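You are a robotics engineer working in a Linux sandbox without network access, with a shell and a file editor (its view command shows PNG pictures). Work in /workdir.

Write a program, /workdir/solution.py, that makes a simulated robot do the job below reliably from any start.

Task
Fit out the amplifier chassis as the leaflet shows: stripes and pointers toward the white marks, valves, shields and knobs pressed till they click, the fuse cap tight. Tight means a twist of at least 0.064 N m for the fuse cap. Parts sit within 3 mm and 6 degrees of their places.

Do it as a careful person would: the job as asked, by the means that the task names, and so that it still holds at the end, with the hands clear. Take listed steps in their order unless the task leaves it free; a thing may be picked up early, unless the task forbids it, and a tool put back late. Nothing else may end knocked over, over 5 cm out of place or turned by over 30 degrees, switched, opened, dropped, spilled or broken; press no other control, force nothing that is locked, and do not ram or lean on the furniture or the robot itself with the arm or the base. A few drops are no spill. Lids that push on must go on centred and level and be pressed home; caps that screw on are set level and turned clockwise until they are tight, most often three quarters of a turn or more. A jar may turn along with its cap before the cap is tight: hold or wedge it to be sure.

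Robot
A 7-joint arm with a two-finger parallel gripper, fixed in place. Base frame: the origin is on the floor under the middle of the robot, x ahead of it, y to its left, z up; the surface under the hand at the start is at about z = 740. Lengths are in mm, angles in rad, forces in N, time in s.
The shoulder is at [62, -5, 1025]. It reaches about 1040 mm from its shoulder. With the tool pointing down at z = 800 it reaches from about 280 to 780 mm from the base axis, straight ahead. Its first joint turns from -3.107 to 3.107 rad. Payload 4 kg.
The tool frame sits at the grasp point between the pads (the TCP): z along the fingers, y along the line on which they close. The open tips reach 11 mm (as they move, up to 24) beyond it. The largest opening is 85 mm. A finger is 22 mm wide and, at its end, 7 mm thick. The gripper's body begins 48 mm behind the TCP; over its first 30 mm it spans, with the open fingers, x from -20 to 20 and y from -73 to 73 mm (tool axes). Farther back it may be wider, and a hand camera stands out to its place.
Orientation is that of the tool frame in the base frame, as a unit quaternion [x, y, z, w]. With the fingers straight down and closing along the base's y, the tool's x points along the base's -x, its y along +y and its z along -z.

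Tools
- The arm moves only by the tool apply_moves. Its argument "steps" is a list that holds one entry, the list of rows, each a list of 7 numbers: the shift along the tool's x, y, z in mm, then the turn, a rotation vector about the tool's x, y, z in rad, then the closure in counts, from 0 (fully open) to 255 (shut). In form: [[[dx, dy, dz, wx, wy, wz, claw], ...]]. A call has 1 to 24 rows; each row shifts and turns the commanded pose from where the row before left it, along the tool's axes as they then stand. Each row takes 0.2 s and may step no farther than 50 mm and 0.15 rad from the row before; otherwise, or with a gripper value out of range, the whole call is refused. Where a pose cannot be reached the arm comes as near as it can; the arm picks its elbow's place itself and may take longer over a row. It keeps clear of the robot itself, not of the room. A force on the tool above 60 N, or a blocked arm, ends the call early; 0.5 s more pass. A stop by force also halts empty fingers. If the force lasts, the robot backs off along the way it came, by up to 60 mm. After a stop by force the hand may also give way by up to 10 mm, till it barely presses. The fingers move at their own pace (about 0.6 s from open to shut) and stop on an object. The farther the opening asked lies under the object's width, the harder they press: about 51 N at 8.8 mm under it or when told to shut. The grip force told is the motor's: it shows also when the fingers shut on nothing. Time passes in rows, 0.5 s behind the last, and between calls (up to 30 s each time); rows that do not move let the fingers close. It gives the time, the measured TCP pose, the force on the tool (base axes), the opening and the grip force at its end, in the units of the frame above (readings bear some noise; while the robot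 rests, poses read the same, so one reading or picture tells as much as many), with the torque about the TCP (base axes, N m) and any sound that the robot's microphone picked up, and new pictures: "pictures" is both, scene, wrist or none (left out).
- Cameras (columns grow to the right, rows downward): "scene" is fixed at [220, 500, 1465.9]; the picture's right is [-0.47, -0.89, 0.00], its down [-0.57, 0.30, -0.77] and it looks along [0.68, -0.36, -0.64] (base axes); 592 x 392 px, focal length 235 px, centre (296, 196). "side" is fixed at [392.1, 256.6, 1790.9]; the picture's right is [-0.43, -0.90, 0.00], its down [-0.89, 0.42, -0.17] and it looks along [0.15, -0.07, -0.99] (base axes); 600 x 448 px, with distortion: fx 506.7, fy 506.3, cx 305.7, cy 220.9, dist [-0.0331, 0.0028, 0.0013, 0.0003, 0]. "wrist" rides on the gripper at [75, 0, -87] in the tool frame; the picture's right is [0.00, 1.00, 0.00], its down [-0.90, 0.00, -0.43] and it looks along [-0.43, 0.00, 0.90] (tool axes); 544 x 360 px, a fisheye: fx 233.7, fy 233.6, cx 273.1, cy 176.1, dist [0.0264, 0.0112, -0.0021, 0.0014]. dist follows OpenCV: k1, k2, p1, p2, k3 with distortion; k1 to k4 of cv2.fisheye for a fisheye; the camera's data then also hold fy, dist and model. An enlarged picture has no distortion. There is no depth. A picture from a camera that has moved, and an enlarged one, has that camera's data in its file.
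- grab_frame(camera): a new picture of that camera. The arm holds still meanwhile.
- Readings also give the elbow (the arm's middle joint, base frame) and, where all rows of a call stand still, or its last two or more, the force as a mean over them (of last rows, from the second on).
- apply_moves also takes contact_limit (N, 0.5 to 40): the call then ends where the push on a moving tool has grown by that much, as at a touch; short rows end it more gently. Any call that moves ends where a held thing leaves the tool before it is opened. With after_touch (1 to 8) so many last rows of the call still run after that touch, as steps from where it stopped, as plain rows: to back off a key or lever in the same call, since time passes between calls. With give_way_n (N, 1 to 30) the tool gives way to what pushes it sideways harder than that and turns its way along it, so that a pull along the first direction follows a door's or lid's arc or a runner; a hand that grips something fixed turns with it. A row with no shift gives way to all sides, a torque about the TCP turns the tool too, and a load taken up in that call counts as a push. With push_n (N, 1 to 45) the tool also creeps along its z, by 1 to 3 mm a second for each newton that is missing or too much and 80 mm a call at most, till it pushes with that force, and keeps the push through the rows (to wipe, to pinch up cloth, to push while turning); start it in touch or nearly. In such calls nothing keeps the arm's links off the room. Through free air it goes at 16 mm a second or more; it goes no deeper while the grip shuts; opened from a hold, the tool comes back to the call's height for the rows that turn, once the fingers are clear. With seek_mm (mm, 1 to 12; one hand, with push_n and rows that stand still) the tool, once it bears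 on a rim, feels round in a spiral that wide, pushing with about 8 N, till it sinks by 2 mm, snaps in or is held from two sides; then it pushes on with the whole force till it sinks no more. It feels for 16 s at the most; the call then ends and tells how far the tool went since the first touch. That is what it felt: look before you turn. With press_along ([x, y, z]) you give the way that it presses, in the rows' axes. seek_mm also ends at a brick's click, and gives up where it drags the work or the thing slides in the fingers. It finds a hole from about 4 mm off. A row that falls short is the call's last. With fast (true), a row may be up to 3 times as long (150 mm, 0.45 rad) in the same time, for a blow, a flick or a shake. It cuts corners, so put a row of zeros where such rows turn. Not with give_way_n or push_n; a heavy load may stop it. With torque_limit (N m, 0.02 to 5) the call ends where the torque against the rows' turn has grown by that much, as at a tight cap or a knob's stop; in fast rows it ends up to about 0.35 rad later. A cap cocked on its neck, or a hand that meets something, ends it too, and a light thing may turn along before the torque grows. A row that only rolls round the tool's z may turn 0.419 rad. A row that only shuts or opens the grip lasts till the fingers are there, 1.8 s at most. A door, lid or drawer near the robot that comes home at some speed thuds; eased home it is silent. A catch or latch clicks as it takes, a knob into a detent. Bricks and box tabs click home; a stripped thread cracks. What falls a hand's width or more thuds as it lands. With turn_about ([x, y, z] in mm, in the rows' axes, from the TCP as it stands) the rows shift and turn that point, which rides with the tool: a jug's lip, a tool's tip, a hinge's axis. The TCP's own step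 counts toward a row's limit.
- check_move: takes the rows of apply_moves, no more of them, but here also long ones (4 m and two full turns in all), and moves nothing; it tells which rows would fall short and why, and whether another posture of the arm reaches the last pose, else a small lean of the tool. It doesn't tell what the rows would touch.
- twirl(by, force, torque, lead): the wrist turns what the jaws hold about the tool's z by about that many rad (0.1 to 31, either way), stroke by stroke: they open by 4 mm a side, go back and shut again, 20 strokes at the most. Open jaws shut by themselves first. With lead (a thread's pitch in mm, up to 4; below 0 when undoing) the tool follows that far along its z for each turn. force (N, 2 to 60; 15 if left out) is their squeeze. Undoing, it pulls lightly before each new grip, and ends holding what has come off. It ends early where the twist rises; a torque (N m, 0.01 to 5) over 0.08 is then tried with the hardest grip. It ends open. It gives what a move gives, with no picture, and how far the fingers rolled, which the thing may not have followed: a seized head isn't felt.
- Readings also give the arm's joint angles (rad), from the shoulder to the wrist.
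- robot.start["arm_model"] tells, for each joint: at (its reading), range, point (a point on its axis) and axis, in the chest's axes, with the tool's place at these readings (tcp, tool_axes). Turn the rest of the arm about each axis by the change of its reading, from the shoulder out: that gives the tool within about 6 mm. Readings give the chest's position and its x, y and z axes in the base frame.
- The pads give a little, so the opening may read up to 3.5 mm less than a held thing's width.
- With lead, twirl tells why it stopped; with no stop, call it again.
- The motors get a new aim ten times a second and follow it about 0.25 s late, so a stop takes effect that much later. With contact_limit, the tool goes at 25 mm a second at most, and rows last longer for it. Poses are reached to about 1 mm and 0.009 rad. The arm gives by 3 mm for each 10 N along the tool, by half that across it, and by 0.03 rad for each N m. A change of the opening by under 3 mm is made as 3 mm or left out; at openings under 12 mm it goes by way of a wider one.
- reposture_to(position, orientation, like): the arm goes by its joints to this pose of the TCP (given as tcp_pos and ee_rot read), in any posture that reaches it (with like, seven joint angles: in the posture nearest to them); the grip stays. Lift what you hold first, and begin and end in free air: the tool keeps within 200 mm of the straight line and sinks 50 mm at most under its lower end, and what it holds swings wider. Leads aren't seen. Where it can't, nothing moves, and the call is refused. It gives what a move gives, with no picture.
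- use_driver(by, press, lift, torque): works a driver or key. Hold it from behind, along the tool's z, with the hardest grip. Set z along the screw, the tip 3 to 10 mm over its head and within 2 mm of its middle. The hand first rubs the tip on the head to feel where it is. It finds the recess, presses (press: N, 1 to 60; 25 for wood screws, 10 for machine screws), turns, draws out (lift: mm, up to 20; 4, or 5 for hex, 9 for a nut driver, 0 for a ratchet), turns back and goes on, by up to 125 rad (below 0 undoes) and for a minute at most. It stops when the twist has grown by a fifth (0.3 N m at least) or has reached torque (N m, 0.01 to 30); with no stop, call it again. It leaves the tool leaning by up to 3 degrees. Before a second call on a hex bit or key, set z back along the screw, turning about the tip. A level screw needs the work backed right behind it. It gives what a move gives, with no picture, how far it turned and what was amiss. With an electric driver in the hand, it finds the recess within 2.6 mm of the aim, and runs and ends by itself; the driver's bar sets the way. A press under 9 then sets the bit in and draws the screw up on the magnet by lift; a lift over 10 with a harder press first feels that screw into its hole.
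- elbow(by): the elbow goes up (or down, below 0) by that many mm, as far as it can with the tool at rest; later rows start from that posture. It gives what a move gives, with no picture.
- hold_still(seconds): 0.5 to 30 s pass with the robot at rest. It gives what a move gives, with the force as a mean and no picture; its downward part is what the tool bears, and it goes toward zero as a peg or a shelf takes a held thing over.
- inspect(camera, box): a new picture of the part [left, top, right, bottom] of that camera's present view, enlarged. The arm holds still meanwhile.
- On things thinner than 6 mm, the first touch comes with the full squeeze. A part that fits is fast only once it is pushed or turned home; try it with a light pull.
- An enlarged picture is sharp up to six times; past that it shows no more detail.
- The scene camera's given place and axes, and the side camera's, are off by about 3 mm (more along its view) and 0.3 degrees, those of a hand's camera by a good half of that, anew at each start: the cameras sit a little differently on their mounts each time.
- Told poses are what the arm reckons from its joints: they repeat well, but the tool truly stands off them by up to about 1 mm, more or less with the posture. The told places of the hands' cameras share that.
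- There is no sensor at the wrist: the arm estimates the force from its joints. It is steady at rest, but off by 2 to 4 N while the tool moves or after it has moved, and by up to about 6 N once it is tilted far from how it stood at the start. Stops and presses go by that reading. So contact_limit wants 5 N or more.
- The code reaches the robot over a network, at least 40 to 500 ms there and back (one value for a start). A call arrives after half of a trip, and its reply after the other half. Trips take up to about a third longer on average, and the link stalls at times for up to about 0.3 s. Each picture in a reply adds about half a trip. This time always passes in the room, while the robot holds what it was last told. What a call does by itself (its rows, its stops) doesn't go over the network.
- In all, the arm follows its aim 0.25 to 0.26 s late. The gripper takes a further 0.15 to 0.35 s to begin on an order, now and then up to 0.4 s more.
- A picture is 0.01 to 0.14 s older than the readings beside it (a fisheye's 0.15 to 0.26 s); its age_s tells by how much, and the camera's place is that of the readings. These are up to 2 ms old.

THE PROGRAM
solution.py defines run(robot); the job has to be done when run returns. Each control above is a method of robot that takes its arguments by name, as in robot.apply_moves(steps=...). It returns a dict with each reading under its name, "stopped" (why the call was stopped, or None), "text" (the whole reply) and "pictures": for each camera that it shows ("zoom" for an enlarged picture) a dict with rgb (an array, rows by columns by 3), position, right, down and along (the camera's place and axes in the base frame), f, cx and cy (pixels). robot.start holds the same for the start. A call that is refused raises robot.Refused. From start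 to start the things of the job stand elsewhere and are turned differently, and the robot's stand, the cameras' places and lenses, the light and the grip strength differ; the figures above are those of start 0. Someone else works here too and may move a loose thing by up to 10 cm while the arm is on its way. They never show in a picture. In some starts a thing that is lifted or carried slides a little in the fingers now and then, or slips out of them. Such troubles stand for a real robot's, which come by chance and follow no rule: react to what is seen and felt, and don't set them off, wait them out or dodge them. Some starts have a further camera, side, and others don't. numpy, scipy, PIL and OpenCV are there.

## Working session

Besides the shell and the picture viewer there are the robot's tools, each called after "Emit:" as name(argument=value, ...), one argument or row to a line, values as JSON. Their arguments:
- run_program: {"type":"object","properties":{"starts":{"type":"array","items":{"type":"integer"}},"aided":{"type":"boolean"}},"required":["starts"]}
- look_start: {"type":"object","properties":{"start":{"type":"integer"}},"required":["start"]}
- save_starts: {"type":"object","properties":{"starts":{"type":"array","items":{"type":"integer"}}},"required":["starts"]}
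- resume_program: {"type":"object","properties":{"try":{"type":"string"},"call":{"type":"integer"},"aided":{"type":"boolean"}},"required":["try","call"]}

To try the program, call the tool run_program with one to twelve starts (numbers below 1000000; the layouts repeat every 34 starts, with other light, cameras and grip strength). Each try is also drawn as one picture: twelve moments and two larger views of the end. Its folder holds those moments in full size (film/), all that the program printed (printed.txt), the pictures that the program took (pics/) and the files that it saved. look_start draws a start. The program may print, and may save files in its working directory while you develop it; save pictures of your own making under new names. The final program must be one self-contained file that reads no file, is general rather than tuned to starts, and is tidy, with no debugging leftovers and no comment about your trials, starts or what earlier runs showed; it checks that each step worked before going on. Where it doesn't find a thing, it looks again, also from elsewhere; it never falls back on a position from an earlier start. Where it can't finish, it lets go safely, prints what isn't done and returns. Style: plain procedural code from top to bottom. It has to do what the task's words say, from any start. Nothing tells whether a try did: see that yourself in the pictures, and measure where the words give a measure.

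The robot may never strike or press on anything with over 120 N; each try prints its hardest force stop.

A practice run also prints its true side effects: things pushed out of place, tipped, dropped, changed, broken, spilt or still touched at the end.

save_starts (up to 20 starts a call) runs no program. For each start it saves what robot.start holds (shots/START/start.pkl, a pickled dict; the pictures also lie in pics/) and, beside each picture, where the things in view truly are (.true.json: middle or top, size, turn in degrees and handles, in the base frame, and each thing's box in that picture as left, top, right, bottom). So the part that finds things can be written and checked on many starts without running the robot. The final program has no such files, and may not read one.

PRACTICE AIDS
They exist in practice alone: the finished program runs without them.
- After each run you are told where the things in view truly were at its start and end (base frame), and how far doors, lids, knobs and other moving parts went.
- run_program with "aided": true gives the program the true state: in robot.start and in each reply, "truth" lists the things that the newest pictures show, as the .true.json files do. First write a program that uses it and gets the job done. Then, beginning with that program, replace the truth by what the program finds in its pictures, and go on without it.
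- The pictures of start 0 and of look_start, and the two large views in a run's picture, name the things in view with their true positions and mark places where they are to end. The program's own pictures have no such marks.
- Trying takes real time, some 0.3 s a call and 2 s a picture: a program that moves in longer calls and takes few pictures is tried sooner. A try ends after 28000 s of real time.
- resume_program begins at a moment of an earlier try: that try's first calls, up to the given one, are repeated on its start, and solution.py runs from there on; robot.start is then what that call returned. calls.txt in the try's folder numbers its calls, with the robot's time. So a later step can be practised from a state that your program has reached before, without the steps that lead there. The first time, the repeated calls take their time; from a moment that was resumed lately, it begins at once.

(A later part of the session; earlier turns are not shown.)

```bash
cd /workdir; cat src/h_plan.py; cat dev.py; cat mk.sh; cat x2.py; cat rx.py; ls rb*.py; cat rb287*.py | head -60
```

```text
# ---------------------------------------------------------------- choosing grasps

# lines on a part along which the pads can bear: both ends, the way they close, the width there, and a preference
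HOLDS = {
    'rectifier': [((0, 0, 58), (0, 0, 75), X, 38.4, 0), ((0, 0, 11), (0, 0, 32), X, 31.4, 0)],
    'power': [((0, 0, 35), (0, 0, 77), X, 28.6, 0), ((0, 0, 11), (0, 0, 32), X, 31.4, -0.2)],
    'preamp': [((0, 0, 9), (0, 0, 49), X, 20.8, 0), ((-4, 0, 30.5), (4, 0, 30.5), Z, 61, -1.5)],
    'shield': [((0, 0, 0), (0, 0, 64), X, 27.4, 0), ((-10, 0, 32.5), (10, 0, 32.5), Z, 65, -0.7)],
    'fuse': [((0, 0, 20), (0, 0, 32), X, 6.3, 0), ((0, 0, 0), (0, 0, 20), X, 6.3, -1)],
    'cap': [((0, 0, 0), (0, 0, 17), X, 18.3, 0), ((-7, 0, 9), (7, 0, 9), Z, 18, -0.5)],
    'knob': [((0, -3.8, 17), (0, 11.9, 17), X, 9.4, 1.0), ((0, 0, 4), (0, 0, 12.5), X, 15.6, 0),
             ((0, -3.35, 12.5), (0, -3.35, 17.5), Y, 30.5, -0.1), ((0, 0, 0), (0, 0, 3.1), X, 21, -0.6),
             ((0, -4, 10), (0, 9, 10), Z, 20, -0.3), ((0, -3.9, 0), (0, -3.9, 7), Y, 29.6, -1.2)],
}
ROLLS = spin(np.arange(24) * 15 * DEG)
# the heights of a part's foot at which it meets its seat, and below which it has found its way in
ENTRY = dict(rectifier=12, power=12, preamp=8, shield=61, fuse=18, cap=11, knob=14)
ENTERED = dict(rectifier=8.2, power=8.2, preamp=4.3, shield=4.5, fuse=7, cap=3.5, knob=7)
# how far from upright a part's axis is when it lies on the table
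LYING = dict(rectifier=87 * DEG, power=91.5 * DEG, preamp=90 * DEG, shield=90 * DEG, fuse=90 * DEG, cap=90 * DEG, knob=102 * DEG)


def hold_options(kind, a, b, across, width):
    """Tool poses (in the part's frame) that put the pads on a line, and how firmly each holds."""
    a, b = np.array(a, float), np.array(b, float)
    length, along, tip = np.linalg.norm(b - a), unit(b - a), tip_reach(width)
    normal = np.cross(across, along)
    leans = np.arange(0, 360 if kind == 'knob' else 181, 15) * DEG
    lean, flip, bite, slide = grid(leans, (1, -1), (2 if kind == 'fuse' else 2.5, 4.5, 7.5, 11, 16), np.arange(-16, length + 16)).T
    inward = np.where(np.sin(lean) < -0.01, -1, 1)[:, None] * normal
    axes = axes_from(flip[:, None] * across, np.sin(lean)[:, None] * normal - np.cos(lean)[:, None] * along)
    tools = pose(a + slide[:, None] * along + (bite - 11 * abs(np.cos(lean)))[:, None] * inward - tip * axes[:, :, 2], axes)
    stations = np.arange(0.25, length, 0.5)
    local = carry(inverse(tools), a + stations[:, None] * along)
    touch = (abs(local[..., 0]) < 10.5) & (local[..., 2] < tip - 0.5) & (local[..., 2] > tip - 35)
    contact = touch.sum(1) / 2
    centres, radii, is_end = hand_spheres(width + 3)
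    good = np.flatnonzero((contact >= min(9, 0.8 * length, (0.35 if kind == 'fuse' else 0.5) * width)) & ((abs(np.sin(lean)) > 0.1) | (bite == 11)))
    good = good[clearance(tools[good], centres, radii + 2.5 * ~is_end, SOLIDS[kind]) > 0.3]
    firm = np.minimum(contact, 24) / 20 + np.minimum(bite, 9) / 8
    leading = np.where(np.cos(lean) > -0.01, np.argmax(touch, 1), np.argmax(touch[:, ::-1], 1)) / 2
    bucket = np.c_[lean, flip, bite, (leading + 0.1) // max(length / 4, 2.5)]
    good = good[np.argsort(-firm[good] + 0.001 * abs(slide[good] - length / 2), kind='stable')]
    good = good[np.unique(bucket[good], axis=0, return_index=True)[1]]
    return tools[good], firm[good]


def side_view(kind, grips):
    """How far off its axis the hand's camera sees a part that is held like this."""
    rays = carry(inverse(grips), state['eye'][:3, 3]) - 0.3 * LENGTH[kind] * Z
    return np.arccos(abs(unit(rays)[..., 2]))


def grasps(kind):
    """All the grasps of a kind of part, in rows that differ by a roll about its axis: tool poses, holds, widths and worth."""
    if kind not in state['grasps']:
        options = [hold_options(kind, *hold[:4]) for hold in HOLDS[kind]]
        tools = pose(axes=ROLLS[:1 if kind == 'knob' else None, None]) @ np.concatenate([T for T, _ in options])
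        hold = np.concatenate([np.full(len(T), i) for i, (T, _) in enumerate(options)])
        width, liking = np.array([entry[3:] for entry in HOLDS[kind]])[hold].T
        worth = np.tile(np.concatenate([firm for _, firm in options]) + liking, (len(tools), 1))
        if LENGTH[kind] > 30:
            worth -= np.clip((42 * DEG - side_view(kind, inverse(tools[0]))) / (24 * DEG), 0, 1)
        if kind in STRIPED:
            worth += np.clip(-2 * unit(carry(tools, state['eye'][:3, 3]) * (1, 1, 0))[..., 1] - 0.6, 0, 1)
        if kind == 'knob':
            worth -= 0.13 * np.maximum(abs(carry(inverse(tools), 15 * Z)[..., 0]) - 5, 0)
        state['grasps'][kind] = dict(tool=tools, hold=hold, width=width, worth=worth)
    return state['grasps'][kind]


def hand_room(tools, width, solids):
    """The least gap around the hand at these poses and on its way to them."""
    centres, radii, is_end = hand_spheres(width)
    behind = np.vstack([(centres - back * Z)[is_end | (centres[:, 0] > 40)] for back in (20, 45)])
    sizes = radii + 3.0 * ~is_end
    return clearance(tools, np.vstack([centres, behind]), np.r_[sizes, np.tile(sizes[is_end | (centres[:, 0] > 40)], 2)],
                     solids, 6.0, 0.0)


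def grasp_merit(kind, place, solids, rise, wanted=True):
    """For each grasp of a part at that place, how good it is there: 0 at best, -inf where the hand or the arm can't be."""
    table = grasps(kind)
    tools = place @ table['tool']
    merit = np.where((tools[..., 2, 2] < 0.1) & wanted, -9 * np.clip(tools[..., 2, 2] + 0.49, 0, 0.3), -np.inf)
    for width in np.unique(table['width']):
        for spare, weight in ((0, 0.15), (5, 0.15), (12, 0.06)):
            some = np.isfinite(merit) & (table['width'] == width)
            gaps = hand_room(tools[some], min(width + spare, 85), solids)
            merit[some] += np.where((gaps > 0.8) | (spare > 5), weight * (np.maximum(gaps, -3) - 6), -np.inf)
    some = np.isfinite(merit)
    merit[some] += best_joints(tools[some], solids, rise)[1]
    return merit


def variants(kind, place, merit, free):
    """The place and the grasps' merit there, for each roll about the part's axis if that is free."""
    if not free or kind == 'knob':
        return [(place, merit)]
    return [(place @ pose(axes=roll), np.roll(merit, -k, 0)) for k, roll in enumerate(ROLLS)]


def seat_options(kind, seat, solids):
    """The ways a part can sit in a seat: its pose and each grasp's merit there."""
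    merit = grasp_merit(kind, seat, solids, ENTRY[kind] + 30)
    merit -= angle_between(-grasps(kind)['tool'][..., :3, 2], Z) * (0.9 if kind in ('knob', 'cap', 'fuse') else 0.5)
    return variants(kind, seat, merit, kind not in KEYED)


def free_spots(near, count):
    """Bare places on the table, within easy reach, where a part can be put down."""
    points = state['bare']
    room = np.min([distance(points + 5 * Z, solid) for solid in scene_solids()[1:]], 0)
    room = np.minimum(room, inside_table(points) - 20)
    cost = (np.linalg.norm(points - near, axis=1) + 4 * np.maximum(abs(np.linalg.norm((points - state['shoulder'])[:, :2], axis=1) - 490) - 70, 0)
            + 8 * np.maximum(130 - room, 0))
    spots = []
    while len(spots) < count and np.isfinite(cost).any():
        spots.append(points[np.argmin(cost)])
        cost[np.linalg.norm(points - spots[-1], axis=1) < 130] = np.inf
    return spots


def resting_options(kind, spot, solids, lying):
    """The ways a part can be put down at a spot, upright or lying: its pose and each grasp's merit there."""
    if lying:
        ways = [R @ spin(side * LYING[kind], Y) for R in ROLLS[::2] for side in ((1, -1) if kind == 'knob' else (1,))]
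    else:
        ways = {'knob': ROLLS[::2], 'fuse': []}.get(kind, ROLLS[:1])
    options = []
    for R in ways:
        place = pose(spot - (skin(kind) @ R.T)[:, 2].min() * Z - R @ middle_of(kind) * (1, 1, 0), R)
        options += variants(kind, place, grasp_merit(kind, place, solids, 50), True)
    return options


def best_move(start, options, bonus=0):
    """The best grasp that suits both the start and one of the options: merit, grasp and place."""
    merits = np.array([(start + merit).max() for _, merit in options]) + bonus
    place, merit = options[np.argmax(merits)]
    return merits.max(), np.unravel_index(np.argmax(start + merit), start.shape), place


def is_open(seat, part):
    """Whether no other loose part is in the way at the seat."""
    points = carry(seat_pose(seat), skin(seat['kind']))
    return all(distance(points, solid).min() > 1 for other in located() if other is not part and other['seat'] is None
               for solid in solids_of(other))


def plan_move(part, seats, direct):
    """How to grasp the part and where to take it, as (merit, grasp, place, seat); the seat is None on the way to one."""
    kind, solids = part['kind'], scene_solids(part)
    worth, unread = grasps(kind)['worth'], kind in STRIPED and not part['marked']
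    seats = [seat for seat in seats if seat['kind'] == kind and is_open(seat, part)]
    if direct and (unread or not seats):
        return None
    ends = [seat_options(kind, seat_pose(seat), solids) for seat in seats]
    if kind == 'fuse' and ends and not stands(part):
        part['pose'] = max(part['pose'], end_for_end(kind, part['pose']),
                           key=lambda place: best_move(grasp_merit(kind, place, solids, 50) + worth, ends[0])[0])
    start = grasp_merit(kind, part['pose'], solids, 50) + worth - part['mishaps'] * state['dice'].random(worth.shape[1])
    misses = sum(np.sum((part['pose'] @ grasps(kind)['tool'])[..., :3, :3] * axes, (-1, -2)) > 2.9 for axes in part['misses'])
    start -= np.where(misses < 2, 1.5 * misses, np.inf)
    if not np.isfinite(start).any():
        return None
    if direct:
        moves = [(*best_move(start, options), seat) for options, seat in zip(ends, seats)]
        best = max(moves, key=lambda entry: entry[0])
        return best if np.isfinite(best[0]) else None
    spots = free_spots(part['pose'][:3, 3], 2)
    rests = [option for spot in spots for option in resting_options(kind, spot, solids, False)]
    onward = np.max([merit for options in ends for _, merit in options], 0) if ends and not unread else 0
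    for stage in range(3):
        if stage == 1:
            rests += [option for spot in spots for option in resting_options(kind, spot, solids, True)]
        if rests:
            bonus = np.array([(merit + onward + worth).max() for _, merit in rests])
            if kind in STRIPED:
                bonus += [0.5 * place[:2, 1] @ unit((place[:3, 3] - state['shoulder'])[:2]) for place, _ in rests]
            if unread and stage < 2:
                bonus[[place[2, 2] < 0.9 for place, _ in rests]] = -np.inf
            best = best_move(start, rests, bonus)
            if np.isfinite(best[0]):
                return (*best, None)
            if stage:
                onward = np.max([merit + extra for (_, merit), extra in zip(rests, bonus)], 0)
    return None


def tip_poses(points, yaw):
    """Tool poses, upright or leaning, that put the lowest edge of the shut finger tips at the points; and their merit."""
    lean, bearing, roll = grid(np.array([0, 14, 28, 42]) * DEG, np.arange(8) * 45 * DEG, np.arange(12) * 30 * DEG)[7 * 12:].T
    axes = turn(lean[:, None] * heading(yaw + bearing)) @ spin(yaw + roll) @ spin(np.pi, X)
    edge = np.c_[-np.clip(10 * axes[:, 2, :2], -1, 1) * (10.5, 6.5), np.full(len(axes), tip_reach(0))]
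    tools = pose(points[:, None] - (axes @ edge[..., None])[..., 0], axes)
    return tools, np.broadcast_to(-1.5 * lean - 0.7 * abs(np.sin(2 * roll)), tools.shape[:2]).copy()


def push_ways(part, fixed):
    """Directions and distances that bring a wedged part into the open, the best first."""
    points, middle = skin(part['kind']), centre_of(part)
    ways = heading(np.arange(48) * 7.5 * DEG) @ state['chassis']['pose'][:3, :3].T
    lengths, foot = np.arange(0, 170, 10), carry(part['pose'], points)[:, 2].min()
    shifts = ways[:, None] * lengths[:, None]
    gaps = clearance(shifted(part['pose'], shifts.reshape(-1, 3) + 3 * Z), points, np.zeros(len(points)), fixed[1:], 5.0, -20)
    gaps, ends = gaps.reshape(48, -1), middle + shifts
    tall = [solid for solid in scene_solids(part)[1:] if distance(np.r_[solid[0][:2, 3], foot + 3], solid) < 0 or solid[0][2, 3] > foot]
    room = sum(np.minimum(np.min([distance(ends + up * Z, solid) for solid in tall], 0) / enough, 1) for up, enough in ((0, 50), (50, 80)))
    cost = 0.35 * lengths - 100 * room + 0.6 * np.maximum(np.linalg.norm((ends - state['shoulder'])[..., :2], axis=-1) - 660, 0)
    cost += 15 * part['mishaps'] * state['dice'].random((48, 1))
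    cost[(np.minimum.accumulate(gaps, 1) < min(gaps[0, 0], 0) - 2) | (lengths < 20) | (inside_table(ends + 80 * ways[:, None]) < 0)] = np.inf
    return [(ways[i], lengths[np.argmin(cost[i])]) for i in np.argsort(cost.min(1)) if np.isfinite(cost[i].min())]


def plan_push(part):
    """Where the shut fingers start, and the shift that pushes a wedged part into the open; or None."""
    solids, own, middle = scene_solids(), solids_of(part), centre_of(part)
    fixed = scene_solids(*[other for other in located() if other['seat'] is None and not stands(other)], part)
    points = carry(part['pose'], skin(part['kind'])) - middle
    centres, radii, is_end = hand_spheres(0)
    for way, length in push_ways(part, fixed)[:24]:
        across = np.cross(Z, way)
        back, side, up = grid((17, 32, 60), (0, 0.3, -0.3, 0.6, -0.6), (2.5, 6, 11)).T
        level = middle + (side * (points @ across).max())[:, None] * across
        touch = level + (first_hit(level - 150 * way, np.tile(way, (len(level), 1)), own).clip(0, 150) - 150)[:, None] * way
        starts = touch - back[:, None] * way
        starts[:, 2] = middle[2] + np.minimum(points[:, 2].min() + up, -1)
        tools, merit = tip_poses(starts, np.arctan2(way[1], way[0]))
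        travels = np.repeat(back + length - 9, tools.shape[1])
        tools, merit = tools.reshape(-1, 4, 4), (merit - (2 * abs(side) + back / 50 + up / 15)[:, None]).ravel()
        gaps = hand_room(tools, 0, solids)
        for share in np.linspace(1, 0.1, 10):
            some = np.flatnonzero(gaps > 1.2)
            along = shifted(tools[some], share * travels[some, None] * way)
            gaps[some] = np.minimum(gaps[some], clearance(along, centres, radii + 3.0 * ~is_end, fixed, 6.0, 0.0))
        some = np.flatnonzero(gaps > 1.2)
        joints, ease = best_joints(tools[some], solids, 30)
        for i in np.argsort(-(merit[some] + 0.25 * gaps[some] + ease))[:min(np.isfinite(ease).sum(), 40)]:
            postures, slack = joints_like(shifted(tools[some[i]], travels[some[i]] * way), joints[i])
            if slack[0] > 0.06 and abs(postures[0] - joints[i]).max() < 1:
                return tools[some[i]], travels[some[i]] * way
    return None


def stands(part):
    return abs(part['pose'][2, 2]) > 0.97


def seat_pose(seat):
    return state['chassis']['pose'] @ pose([*seat['at'], {'fuse': 2, 'cap': 20}.get(seat['kind'], 0)])

import pickle,time,os,cProfile,pstats,resource
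np.set_printoptions(precision=2,suppress=True,linewidth=200)
LOG=[]; CALLS=[0]; T0=time.time(); _print=print
class DevStop(BaseException): pass
def print(*a):
    LOG.append(' '.join(map(str,a)))
    with open('log.txt','a') as f: f.write(LOG[-1]+'\n')
    if not LOG[-1].startswith(('#','Trying','Not done')): _print(*a)
def fmt(a):
    if isinstance(a,np.ndarray) and a.shape==(4,4): return '<%.1f %.1f %.1f z(%.2f %.2f %.2f) yaw%.1f>'%(*a[:3,3],*a[:3,2],np.arctan2(a[1,0],a[0,0])/DEG)
    if isinstance(a,(float,np.floating)): return '%.2f'%a
    if isinstance(a,tuple): return ','.join(map(str,a))
    return str(a)[:90]
def note(tag,*a):
    n=len(LOG)
    if a and isinstance(a[-1],list) and a[-1] and isinstance(a[-1][0],dict):
        V=a[-1]; a=a[:-1]; kind='chassis' if tag=='chassis' else a[0]; T=a[-1]; ims=[]
        for v in V:
            im=v['rgb']; im=np.ascontiguousarray((255*np.clip(im/np.percentile(im[::4,::4],99.5),0,1)**.8).astype(np.uint8))
            local,asp=aspect_in(v,kind,T[None]); px,sh=in_view(v,carry(local[0],aspects(kind)[0][asp[0]][:,:3]))
            for p,s in zip(px,sh):
                if abs(p).max()<5000: cv2.circle(im,tuple(int(round(x*8)) for x in p),11,(0,255,255) if s else (255,0,255),-1,cv2.LINE_AA,3)
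            ims.append(cv2.resize(im,(400,400),interpolation=cv2.INTER_AREA))
        cv2.imwrite('n%03d.jpg'%n,np.hstack(ims)[:,:,::-1])
        pickle.dump(dict(tag=tag,kind=kind,pose=T,grey=state['grey'],grip=state.get('grip'),views=[{k:(x.astype(np.uint8) if k=='rgb' else x.astype(np.float16) if k=='depth' else x) for k,x in v.items() if k not in('lines','tints','busy')} for v in V]),open('n%03d.pkl'%n,'wb'))
    print('#%d c%d t%.0f r%.0f/%.0f'%(n,CALLS[0],state['reply']['time_s'],time.time()-T0,time.process_time()),tag,*map(fmt,a))
def checkpoint():
    pickle.dump({k:v for k,v in state.items() if k not in('robot','aspects','grasps','reply')},open('cp%03d.pkl'%CALLS[0],'wb'))
    note('checkpoint',resource.getrusage(0).ru_maxrss//1024)
def restore():
    robot=state['robot']; t0=robot.start['time_s']
    class W:
        Refused=robot.Refused; start=robot.start
        def __getattr__(s,n):
            def f(**k):
                if state['reply']['time_s']>t0+CAP or time.time()-T0>REAL or os.path.exists('/workdir/STOP'): raise DevStop()
                if n!='check_move': CALLS[0]+=1
                try: r=getattr(robot,n)(**k)
                except robot.Refused as e: note('REFUSED',n,str(e)[:90],joints_now(),np.array(k.get('like',[]))); raise
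                if r.get('stopped') and not any(w in r['stopped'] for w in('as much as was asked','it sank','twist')): note('STOP',n,r['stopped'],np.array(r['tcp_pos']),np.array(r['ft_force']),np.array(r['joint angles']))
                if r.get('heard') and r['heard']!='snap': note('HEARD',r['heard'])
                return r
            return f
    state['robot']=W()
    if RESUME and t0>0:
        R=min(RESUME.split(','),key=lambda f:np.linalg.norm(pickle.load(open(f,'rb'))['tool']-state['tool']))
        keep=pickle.load(open(R,'rb')); keep.pop('tool'); state.update(keep); [p.setdefault('misses',[]) for p in state['parts']]; CALLS[0]=int(R.split('cp')[-1][:-4])
        return True
    return False
_run=run
def run(robot):
    P=cProfile.Profile()
    if RESUME and robot.start['time_s']>0:
        S0=pickle.load(open('/workdir/shots/0/start.pkl','rb')); robot.start['pictures']=S0['pictures']
        for k in ('arm_model','chest position'): robot.start.setdefault(k,S0[k])
    try: P.runcall(_run,robot) if PROFILE else _run(robot)
    except DevStop: print('Stopping: dev cap.')
    if PROFILE: P.dump_stats('prof.out')
    print('open:',' '.join(s['kind'] for s in state['seats'] if not s['done']),'t%.0f'%state['reply']['time_s'])
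RESUME=None; CAP=3600; REAL=5400; PROFILE=False; ONLY=None
cat src/*.py dev.py > solution.py
[ -n "$1" ] && echo "RESUME='$1'" >> solution.py
[ -n "$2" ] && cat $2 >> solution.py
python3 -m py_compile solution.py
CAP=3300; REAL=4500

def truth(r,*names):
    for t in r.get('truth',[]):
        if any(n in str(t.get('name',t)) for n in names): print('TRUTH',t)
def show(tag,r):
    print(tag,r['time_s'],np.array(r['tcp_pos']),np.array(r['ft_force']),np.array(r['ft_torque']),r['gripper_width'],r['grasp_force'],r.get('stopped'),r.get('heard'))
def run(robot):
    S0=pickle.load(open('/workdir/shots/0/start.pkl','rb')); robot.start['pictures']=S0['pictures']
    for k in ('arm_model','chest position'): robot.start.setdefault(k,S0[k])
    begin(robot); state['opening']=0; state['grey']=np.ones(3)
    show('start',robot.start); print(state['tool'],joints_now())
    body(robot)
rb287.py
rb290.py
def body(robot):
    for k in range(2):
        down=(-state['tool'][2,:3]).tolist()
        r=send([[0]*6],push_n=10,seek_mm=4,press_along=down,pictures='wrist'); show('seek',r); print(r.get('the tool went since the first touch')); truth(r,'fuse')
        r=send([[0]*6]*4,push_n=2,press_along=down,pictures='wrist'); show('ease',r); truth(r,'fuse')
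        r=move(state['tool'],contact_limit=9,pictures='wrist'); show('stay',r); truth(r,'fuse')
    state['opening']=30.3
    r=send([[0]*6],pictures='wrist'); show('open',r); truth(r,'fuse')
    r=move(state['tool'] @ pose(-40 * Z), step=12,pictures='wrist'); show('back',r); truth(r,'fuse')
```

```bash
cd /workdir; export OMP_NUM_THREADS=1 OPENBLAS_NUM_THREADS=1; cat ins.py; python3 ins.py rectifier power | tail -70 | cut -c1-220
```

```text
import glob,re,sys,collections
import numpy as np
rows=collections.defaultdict(list)
for f in sorted(glob.glob('runs/02[2-9]_start*/log.txt')+glob.glob('runs/03*_start*/log.txt')):
    kind=None; cur=None
    for l in open(f):
        m=re.search(r' plan (\w+)',l)
        if m: kind=m.group(1)
        m=re.search(r' touched (\S+) \[\s*(\S+)\s+(\S+?)\s*\]',l)
        if m:
            cur=dict(run=f.split('/')[1],n=l.split()[0],touch=float(m.group(1)),side=np.hypot(float(m.group(2)),float(m.group(3))),F=[],dz=[],snap=False,end=None); rows[kind].append(cur)
        m=re.search(r' lean (\S+) \[(.*?)\] \[(.*?)\] ?(\w*)',l)
        if m and cur and cur['end'] is None:
            cur['F'].append(float(m.group(3).split()[2])); cur['dz'].append(float(m.group(2).split()[2])); cur['snap']|='snap' in m.group(4)
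        m=re.search(r' height (\w+) (\w*) ?<(\S+) (\S+) (\S+)',l)
        if m and cur and cur['end'] is None: cur['end']=(m.group(1),m.group(2),float(m.group(3)),float(m.group(4)),float(m.group(5)))
for kind in sys.argv[1:]:
    R=rows[kind]; ok=[r for r in R if r['snap']]
    print('==',kind,len(R),'snap',len(ok))
    if ok: print(' touch',np.percentile([r['touch'] for r in ok],[0,10,50,90,100]).round(1),'maxF',np.percentile([max(r['F']) for r in ok],[0,10,50,75,90,100]).round(1))
    else: print(' touch',np.percentile([r['touch'] for r in R],[0,10,50,75,90,100]).round(1))
    for r in R:
        if not r['snap'] and (kind not in('cap','fuse') or r['F'] or not r['end'] or r['end'][0]!='True'): print('  ',r['run'],r['n'],r['touch'],round(r['side'],1),'F',r['F'][-4:],'dz',r['dz'][-1:],r['end'])
== rectifier 45 snap 31
 touch [ 6.2  6.9  9.4 11.  11.8] maxF [13.5 15.2 18.1 20.8 23.5 27.2]
   022_start175 #51 10.09 1.0 F [9.0, 13.3] dz [-1.4] None
   022_start175 #55 9.18 2.2 F [9.5, 15.6] dz [-0.4] None
   022_start175 #59 10.07 1.5 F [10.0, 15.4] dz [-0.0] None
   022_start175 #63 8.19 1.6 F [8.6, 13.7] dz [0.2] None
   022_start175 #67 8.19 1.4 F [16.0, 20.0, 27.2, 27.0] dz [-8.6] ('False', '', 0.7, 6.0, 0.4)
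   022_start175 #81 4.36 0.6 F [15.3, 21.2, 26.9, 31.1] dz [-0.1] ('False', '', 0.5, 0.1, 4.6)
   022_start176 #165 11.59 1.1 F [10.2, 12.0, 15.7] dz [-2.99] None
   023_start207 #53 10.51 1.1 F [8.1, 12.6] dz [-1.2] None
   023_start207 #57 10.61 2.2 F [7.5, 13.3] dz [-0.9] None
   023_start207 #61 10.5 1.7 F [9.2, 12.4] dz [-1.8] None
   023_start207 #65 10.26 2.2 F [8.4, 16.5] dz [-0.6] None
   028_start245 #51 9.37 0.4 F [5.3, 12.7] dz [-0.9] None
   028_start245 #55 11.28 1.8 F [8.4, 11.1, 14.4] dz [-3.0] None
   029_start262 #76 11.49 0.9 F [7.4, 12.7] dz [-3.2] None
== power 74 snap 64
 touch [ 5.7  6.5  8.7 10.1 12.6] maxF [13.  15.6 19.2 20.5 21.9 32.6]
   022_start176 #56 14.0 1.0 F [7.8, 15.2] dz [-0.3] None
   022_start176 #60 14.1 1.1 F [6.6, 13.6] dz [-0.3] None
   022_start176 #64 13.68 0.7 F [7.3, 16.1] dz [-0.28] None
   022_start176 #68 13.48 1.1 F [10.4, 16.1] dz [-0.29] None
   022_start176 #72 13.99 1.7 F [9.2, 15.2] dz [-0.38] None
   022_start176 #76 13.19 1.6 F [8.1, 14.7] dz [-0.1] None
   022_start176 #80 13.88 0.8 F [7.8, 12.7] dz [-0.29] ('False', '', -4.9, -6.6, 13.2)
   023_start204 #120 9.29 0.9 F [7.8, 12.3] dz [-0.6] None
   028_start254 #69 9.54 0.5 F [13.7, 20.1, 26.1, 30.8] dz [-3.1] ('True', '', 0.3, 0.5, 7.0)
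   028_start258 #190 11.05 0.9 F [9.0, 10.2, 13.7] dz [-2.9] None
```

```bash
cd /workdir; export OMP_NUM_THREADS=1 OPENBLAS_NUM_THREADS=1; python3 ins.py preamp | tail -40 | cut -c1-200; echo; python3 ins.py fuse cap | tail -60 | cut -c1-200
```

```text
== preamp 102 snap 96
 touch [ 4.4  5.3  6.3  7.3 10.9] maxF [10.1 11.4 13.7 15.  16.1 18.4]
   022_start175 #199 5.98 0.6 F [11.4, 15.7, 20.1] dz [-0.3] ('False', '', -3.9, 3.5, 6.7)
   022_start183 #126 -1.55 0.3 F [16.0, 21.9, 27.6, 32.9] dz [-2.7] ('False', '', -0.3, -0.4, -3.4)
   023_start204 #142 5.63 0.9 F [9.6, 13.2, 19.5] dz [-0.8] ('False', '', 1.3, 7.0, 6.3)
   028_start259 #133 6.77 0.1 F [13.8, 19.6] dz [-0.2] ('False', '', 0.1, 0.5, 6.8)
   028_start259 #141 9.42 0.6 F [15.0, 22.0, 26.3, 32.4] dz [-0.8] ('True', '', 7.9, -1.2, 3.5)
   029_start268 #135 5.02 0.5 F [12.0, 18.5, 24.2] dz [-0.1] ('False', '', -0.2, -0.0, 5.0)

== fuse 41 snap 0
 touch [-0.6 -0.4  0.9 17.7 21.2 24.5]
   022_start171 #224 21.6 0.2 F [2.8, 2.0, 2.7, 3.2] dz [-21.6] ('False', '', 0.1, 1.2, -0.1)
   022_start172 #239 0.18 0.2 F [] dz [] ('False', '', 0.1, 0.4, 0.5)
   022_start175 #302 -0.48 0.3 F [] dz [] ('False', '', 0.0, -0.1, -0.3)
   022_start176 #296 0.86 0.8 F [] dz [] ('False', '', -0.7, -0.4, 0.9)
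   022_start179 #231 0.81 0.1 F [] dz [] ('False', '', 0.1, 0.1, 0.8)
   022_start181 #199 1.06 0.6 F [] dz [] ('False', '', -0.4, 0.8, 1.4)
   022_start183 #219 0.14 0.4 F [] dz [] ('False', '', 0.3, -0.3, 0.1)
   022_start184 #223 0.97 1.6 F [] dz [] ('False', '', 1.6, -0.4, 1.0)
   023_start204 #274 0.56 0.4 F [] dz [] ('False', '', 0.4, -0.1, 0.8)
   023_start207 #240 0.73 0.2 F [] dz [] ('False', '', -0.3, -0.2, 0.7)
   023_start208 #200 2.23 1.0 F [] dz [] ('False', '', 0.6, -0.9, 2.2)
   023_start208 #214 18.66 0.4 F [9.1, 13.5] dz [-0.1] ('False', '', -1.2, -0.1, 18.8)
   023_start208 #222 18.53 1.5 F [10.8, 15.3] dz [-0.5] ('False', '', -3.2, 3.7, 9.5)
   023_start208 #231 17.71 0.2 F [] dz [] ('False', '', 16.3, -14.9, -3.5)
   023_start214 #203 -0.11 0.2 F [] dz [] ('False', '', -0.1, -0.1, -0.0)
   023_start216 #206 0.56 0.6 F [] dz [] ('False', '', 0.7, 0.1, 0.4)
   023_start222 #253 1.3 0.9 F [] dz [] ('False', '', -0.0, -0.9, 1.2)
   023_start227 #203 1.06 0.6 F [] dz [] ('False', '', 6.2, -6.3, 7.5)
   023_start227 #209 24.46 6.4 F [] dz [] ('False', '', -9.0, 10.2, -7.5)
   023_start227 #216 3.98 1.3 F [7.3] dz [-6.8] ('False', '', -0.1, 0.6, -2.9)
   023_start231 #200 -0.19 0.2 F [] dz [] ('False', '', 0.1, 0.3, 0.3)
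   028_start245 #244 21.97 0.5 F [8.4, 15.7] dz [-0.0] ('False', '', 0.0, 0.1, 22.0)
   028_start257 #198 19.89 0.3 F [11.0, 17.0] dz [0.0] ('False', '', -0.1, 0.1, 19.8)
   029_start263 #197 21.22 0.7 F [7.5, 12.9, 19.6] dz [-0.1] ('False', '', 0.8, -1.1, 21.3)
== cap 35 snap 0
 touch [-0.9 -0.1  0.6  1.3  3.4  4.3]
   022_start171 #250 3.62 0.3 F [10.9, 17.3] dz [-0.29] ('False', '', -0.2, -0.5, 3.6)
   022_start171 #258 3.48 0.1 F [9.3, 16.2] dz [-0.19] ('False', '', 0.2, 0.6, 3.5)
   022_start171 #266 3.56 0.6 F [] dz [] ('False', '', -2.3, 1.4, 0.6)
   022_start172 #264 0.55 0.5 F [] dz [] ('False', '', -0.1, 0.3, 0.4)
   022_start175 #349 0.42 0.6 F [] dz [] ('False', '', -0.0, -0.7, 0.3)
   022_start176 #310 4.27 1.1 F [8.2, 14.1] dz [-0.01] ('False', '', -0.2, -0.5, 3.9)
   022_start176 #318 1.41 1.5 F [] dz [] ('False', '', 1.8, -0.2, 1.1)
   022_start179 #253 0.59 0.7 F [] dz [] ('False', '', -0.4, 0.3, 0.6)
   022_start181 #213 0.22 0.8 F [] dz [] ('False', '', -0.1, 1.3, 0.5)
   022_start183 #233 0.24 0.6 F [] dz [] ('False', '', -0.2, 0.2, 2.9)
   022_start184 #245 0.49 0.4 F [] dz [] ('False', '', 0.4, -0.9, 0.8)
   023_start204 #288 -0.32 0.5 F [] dz [] ('False', '', 0.6, 0.6, 0.2)
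   023_start207 #262 -0.01 0.5 F [] dz [] ('False', '', -0.5, 0.3, -0.3)
   023_start214 #227 0.79 0.5 F [] dz [] ('False', '', -0.2, -0.6, 0.7)
   023_start216 #228 1.07 0.4 F [] dz [] ('False', '', 0.1, -0.1, 1.1)
   023_start222 #267 0.99 0.5 F [] dz [] ('False', '', 0.4, -0.1, 1.3)
   023_start231 #234 1.22 0.4 F [] dz [] ('False', '', 0.6, -0.2, 2.4)
```

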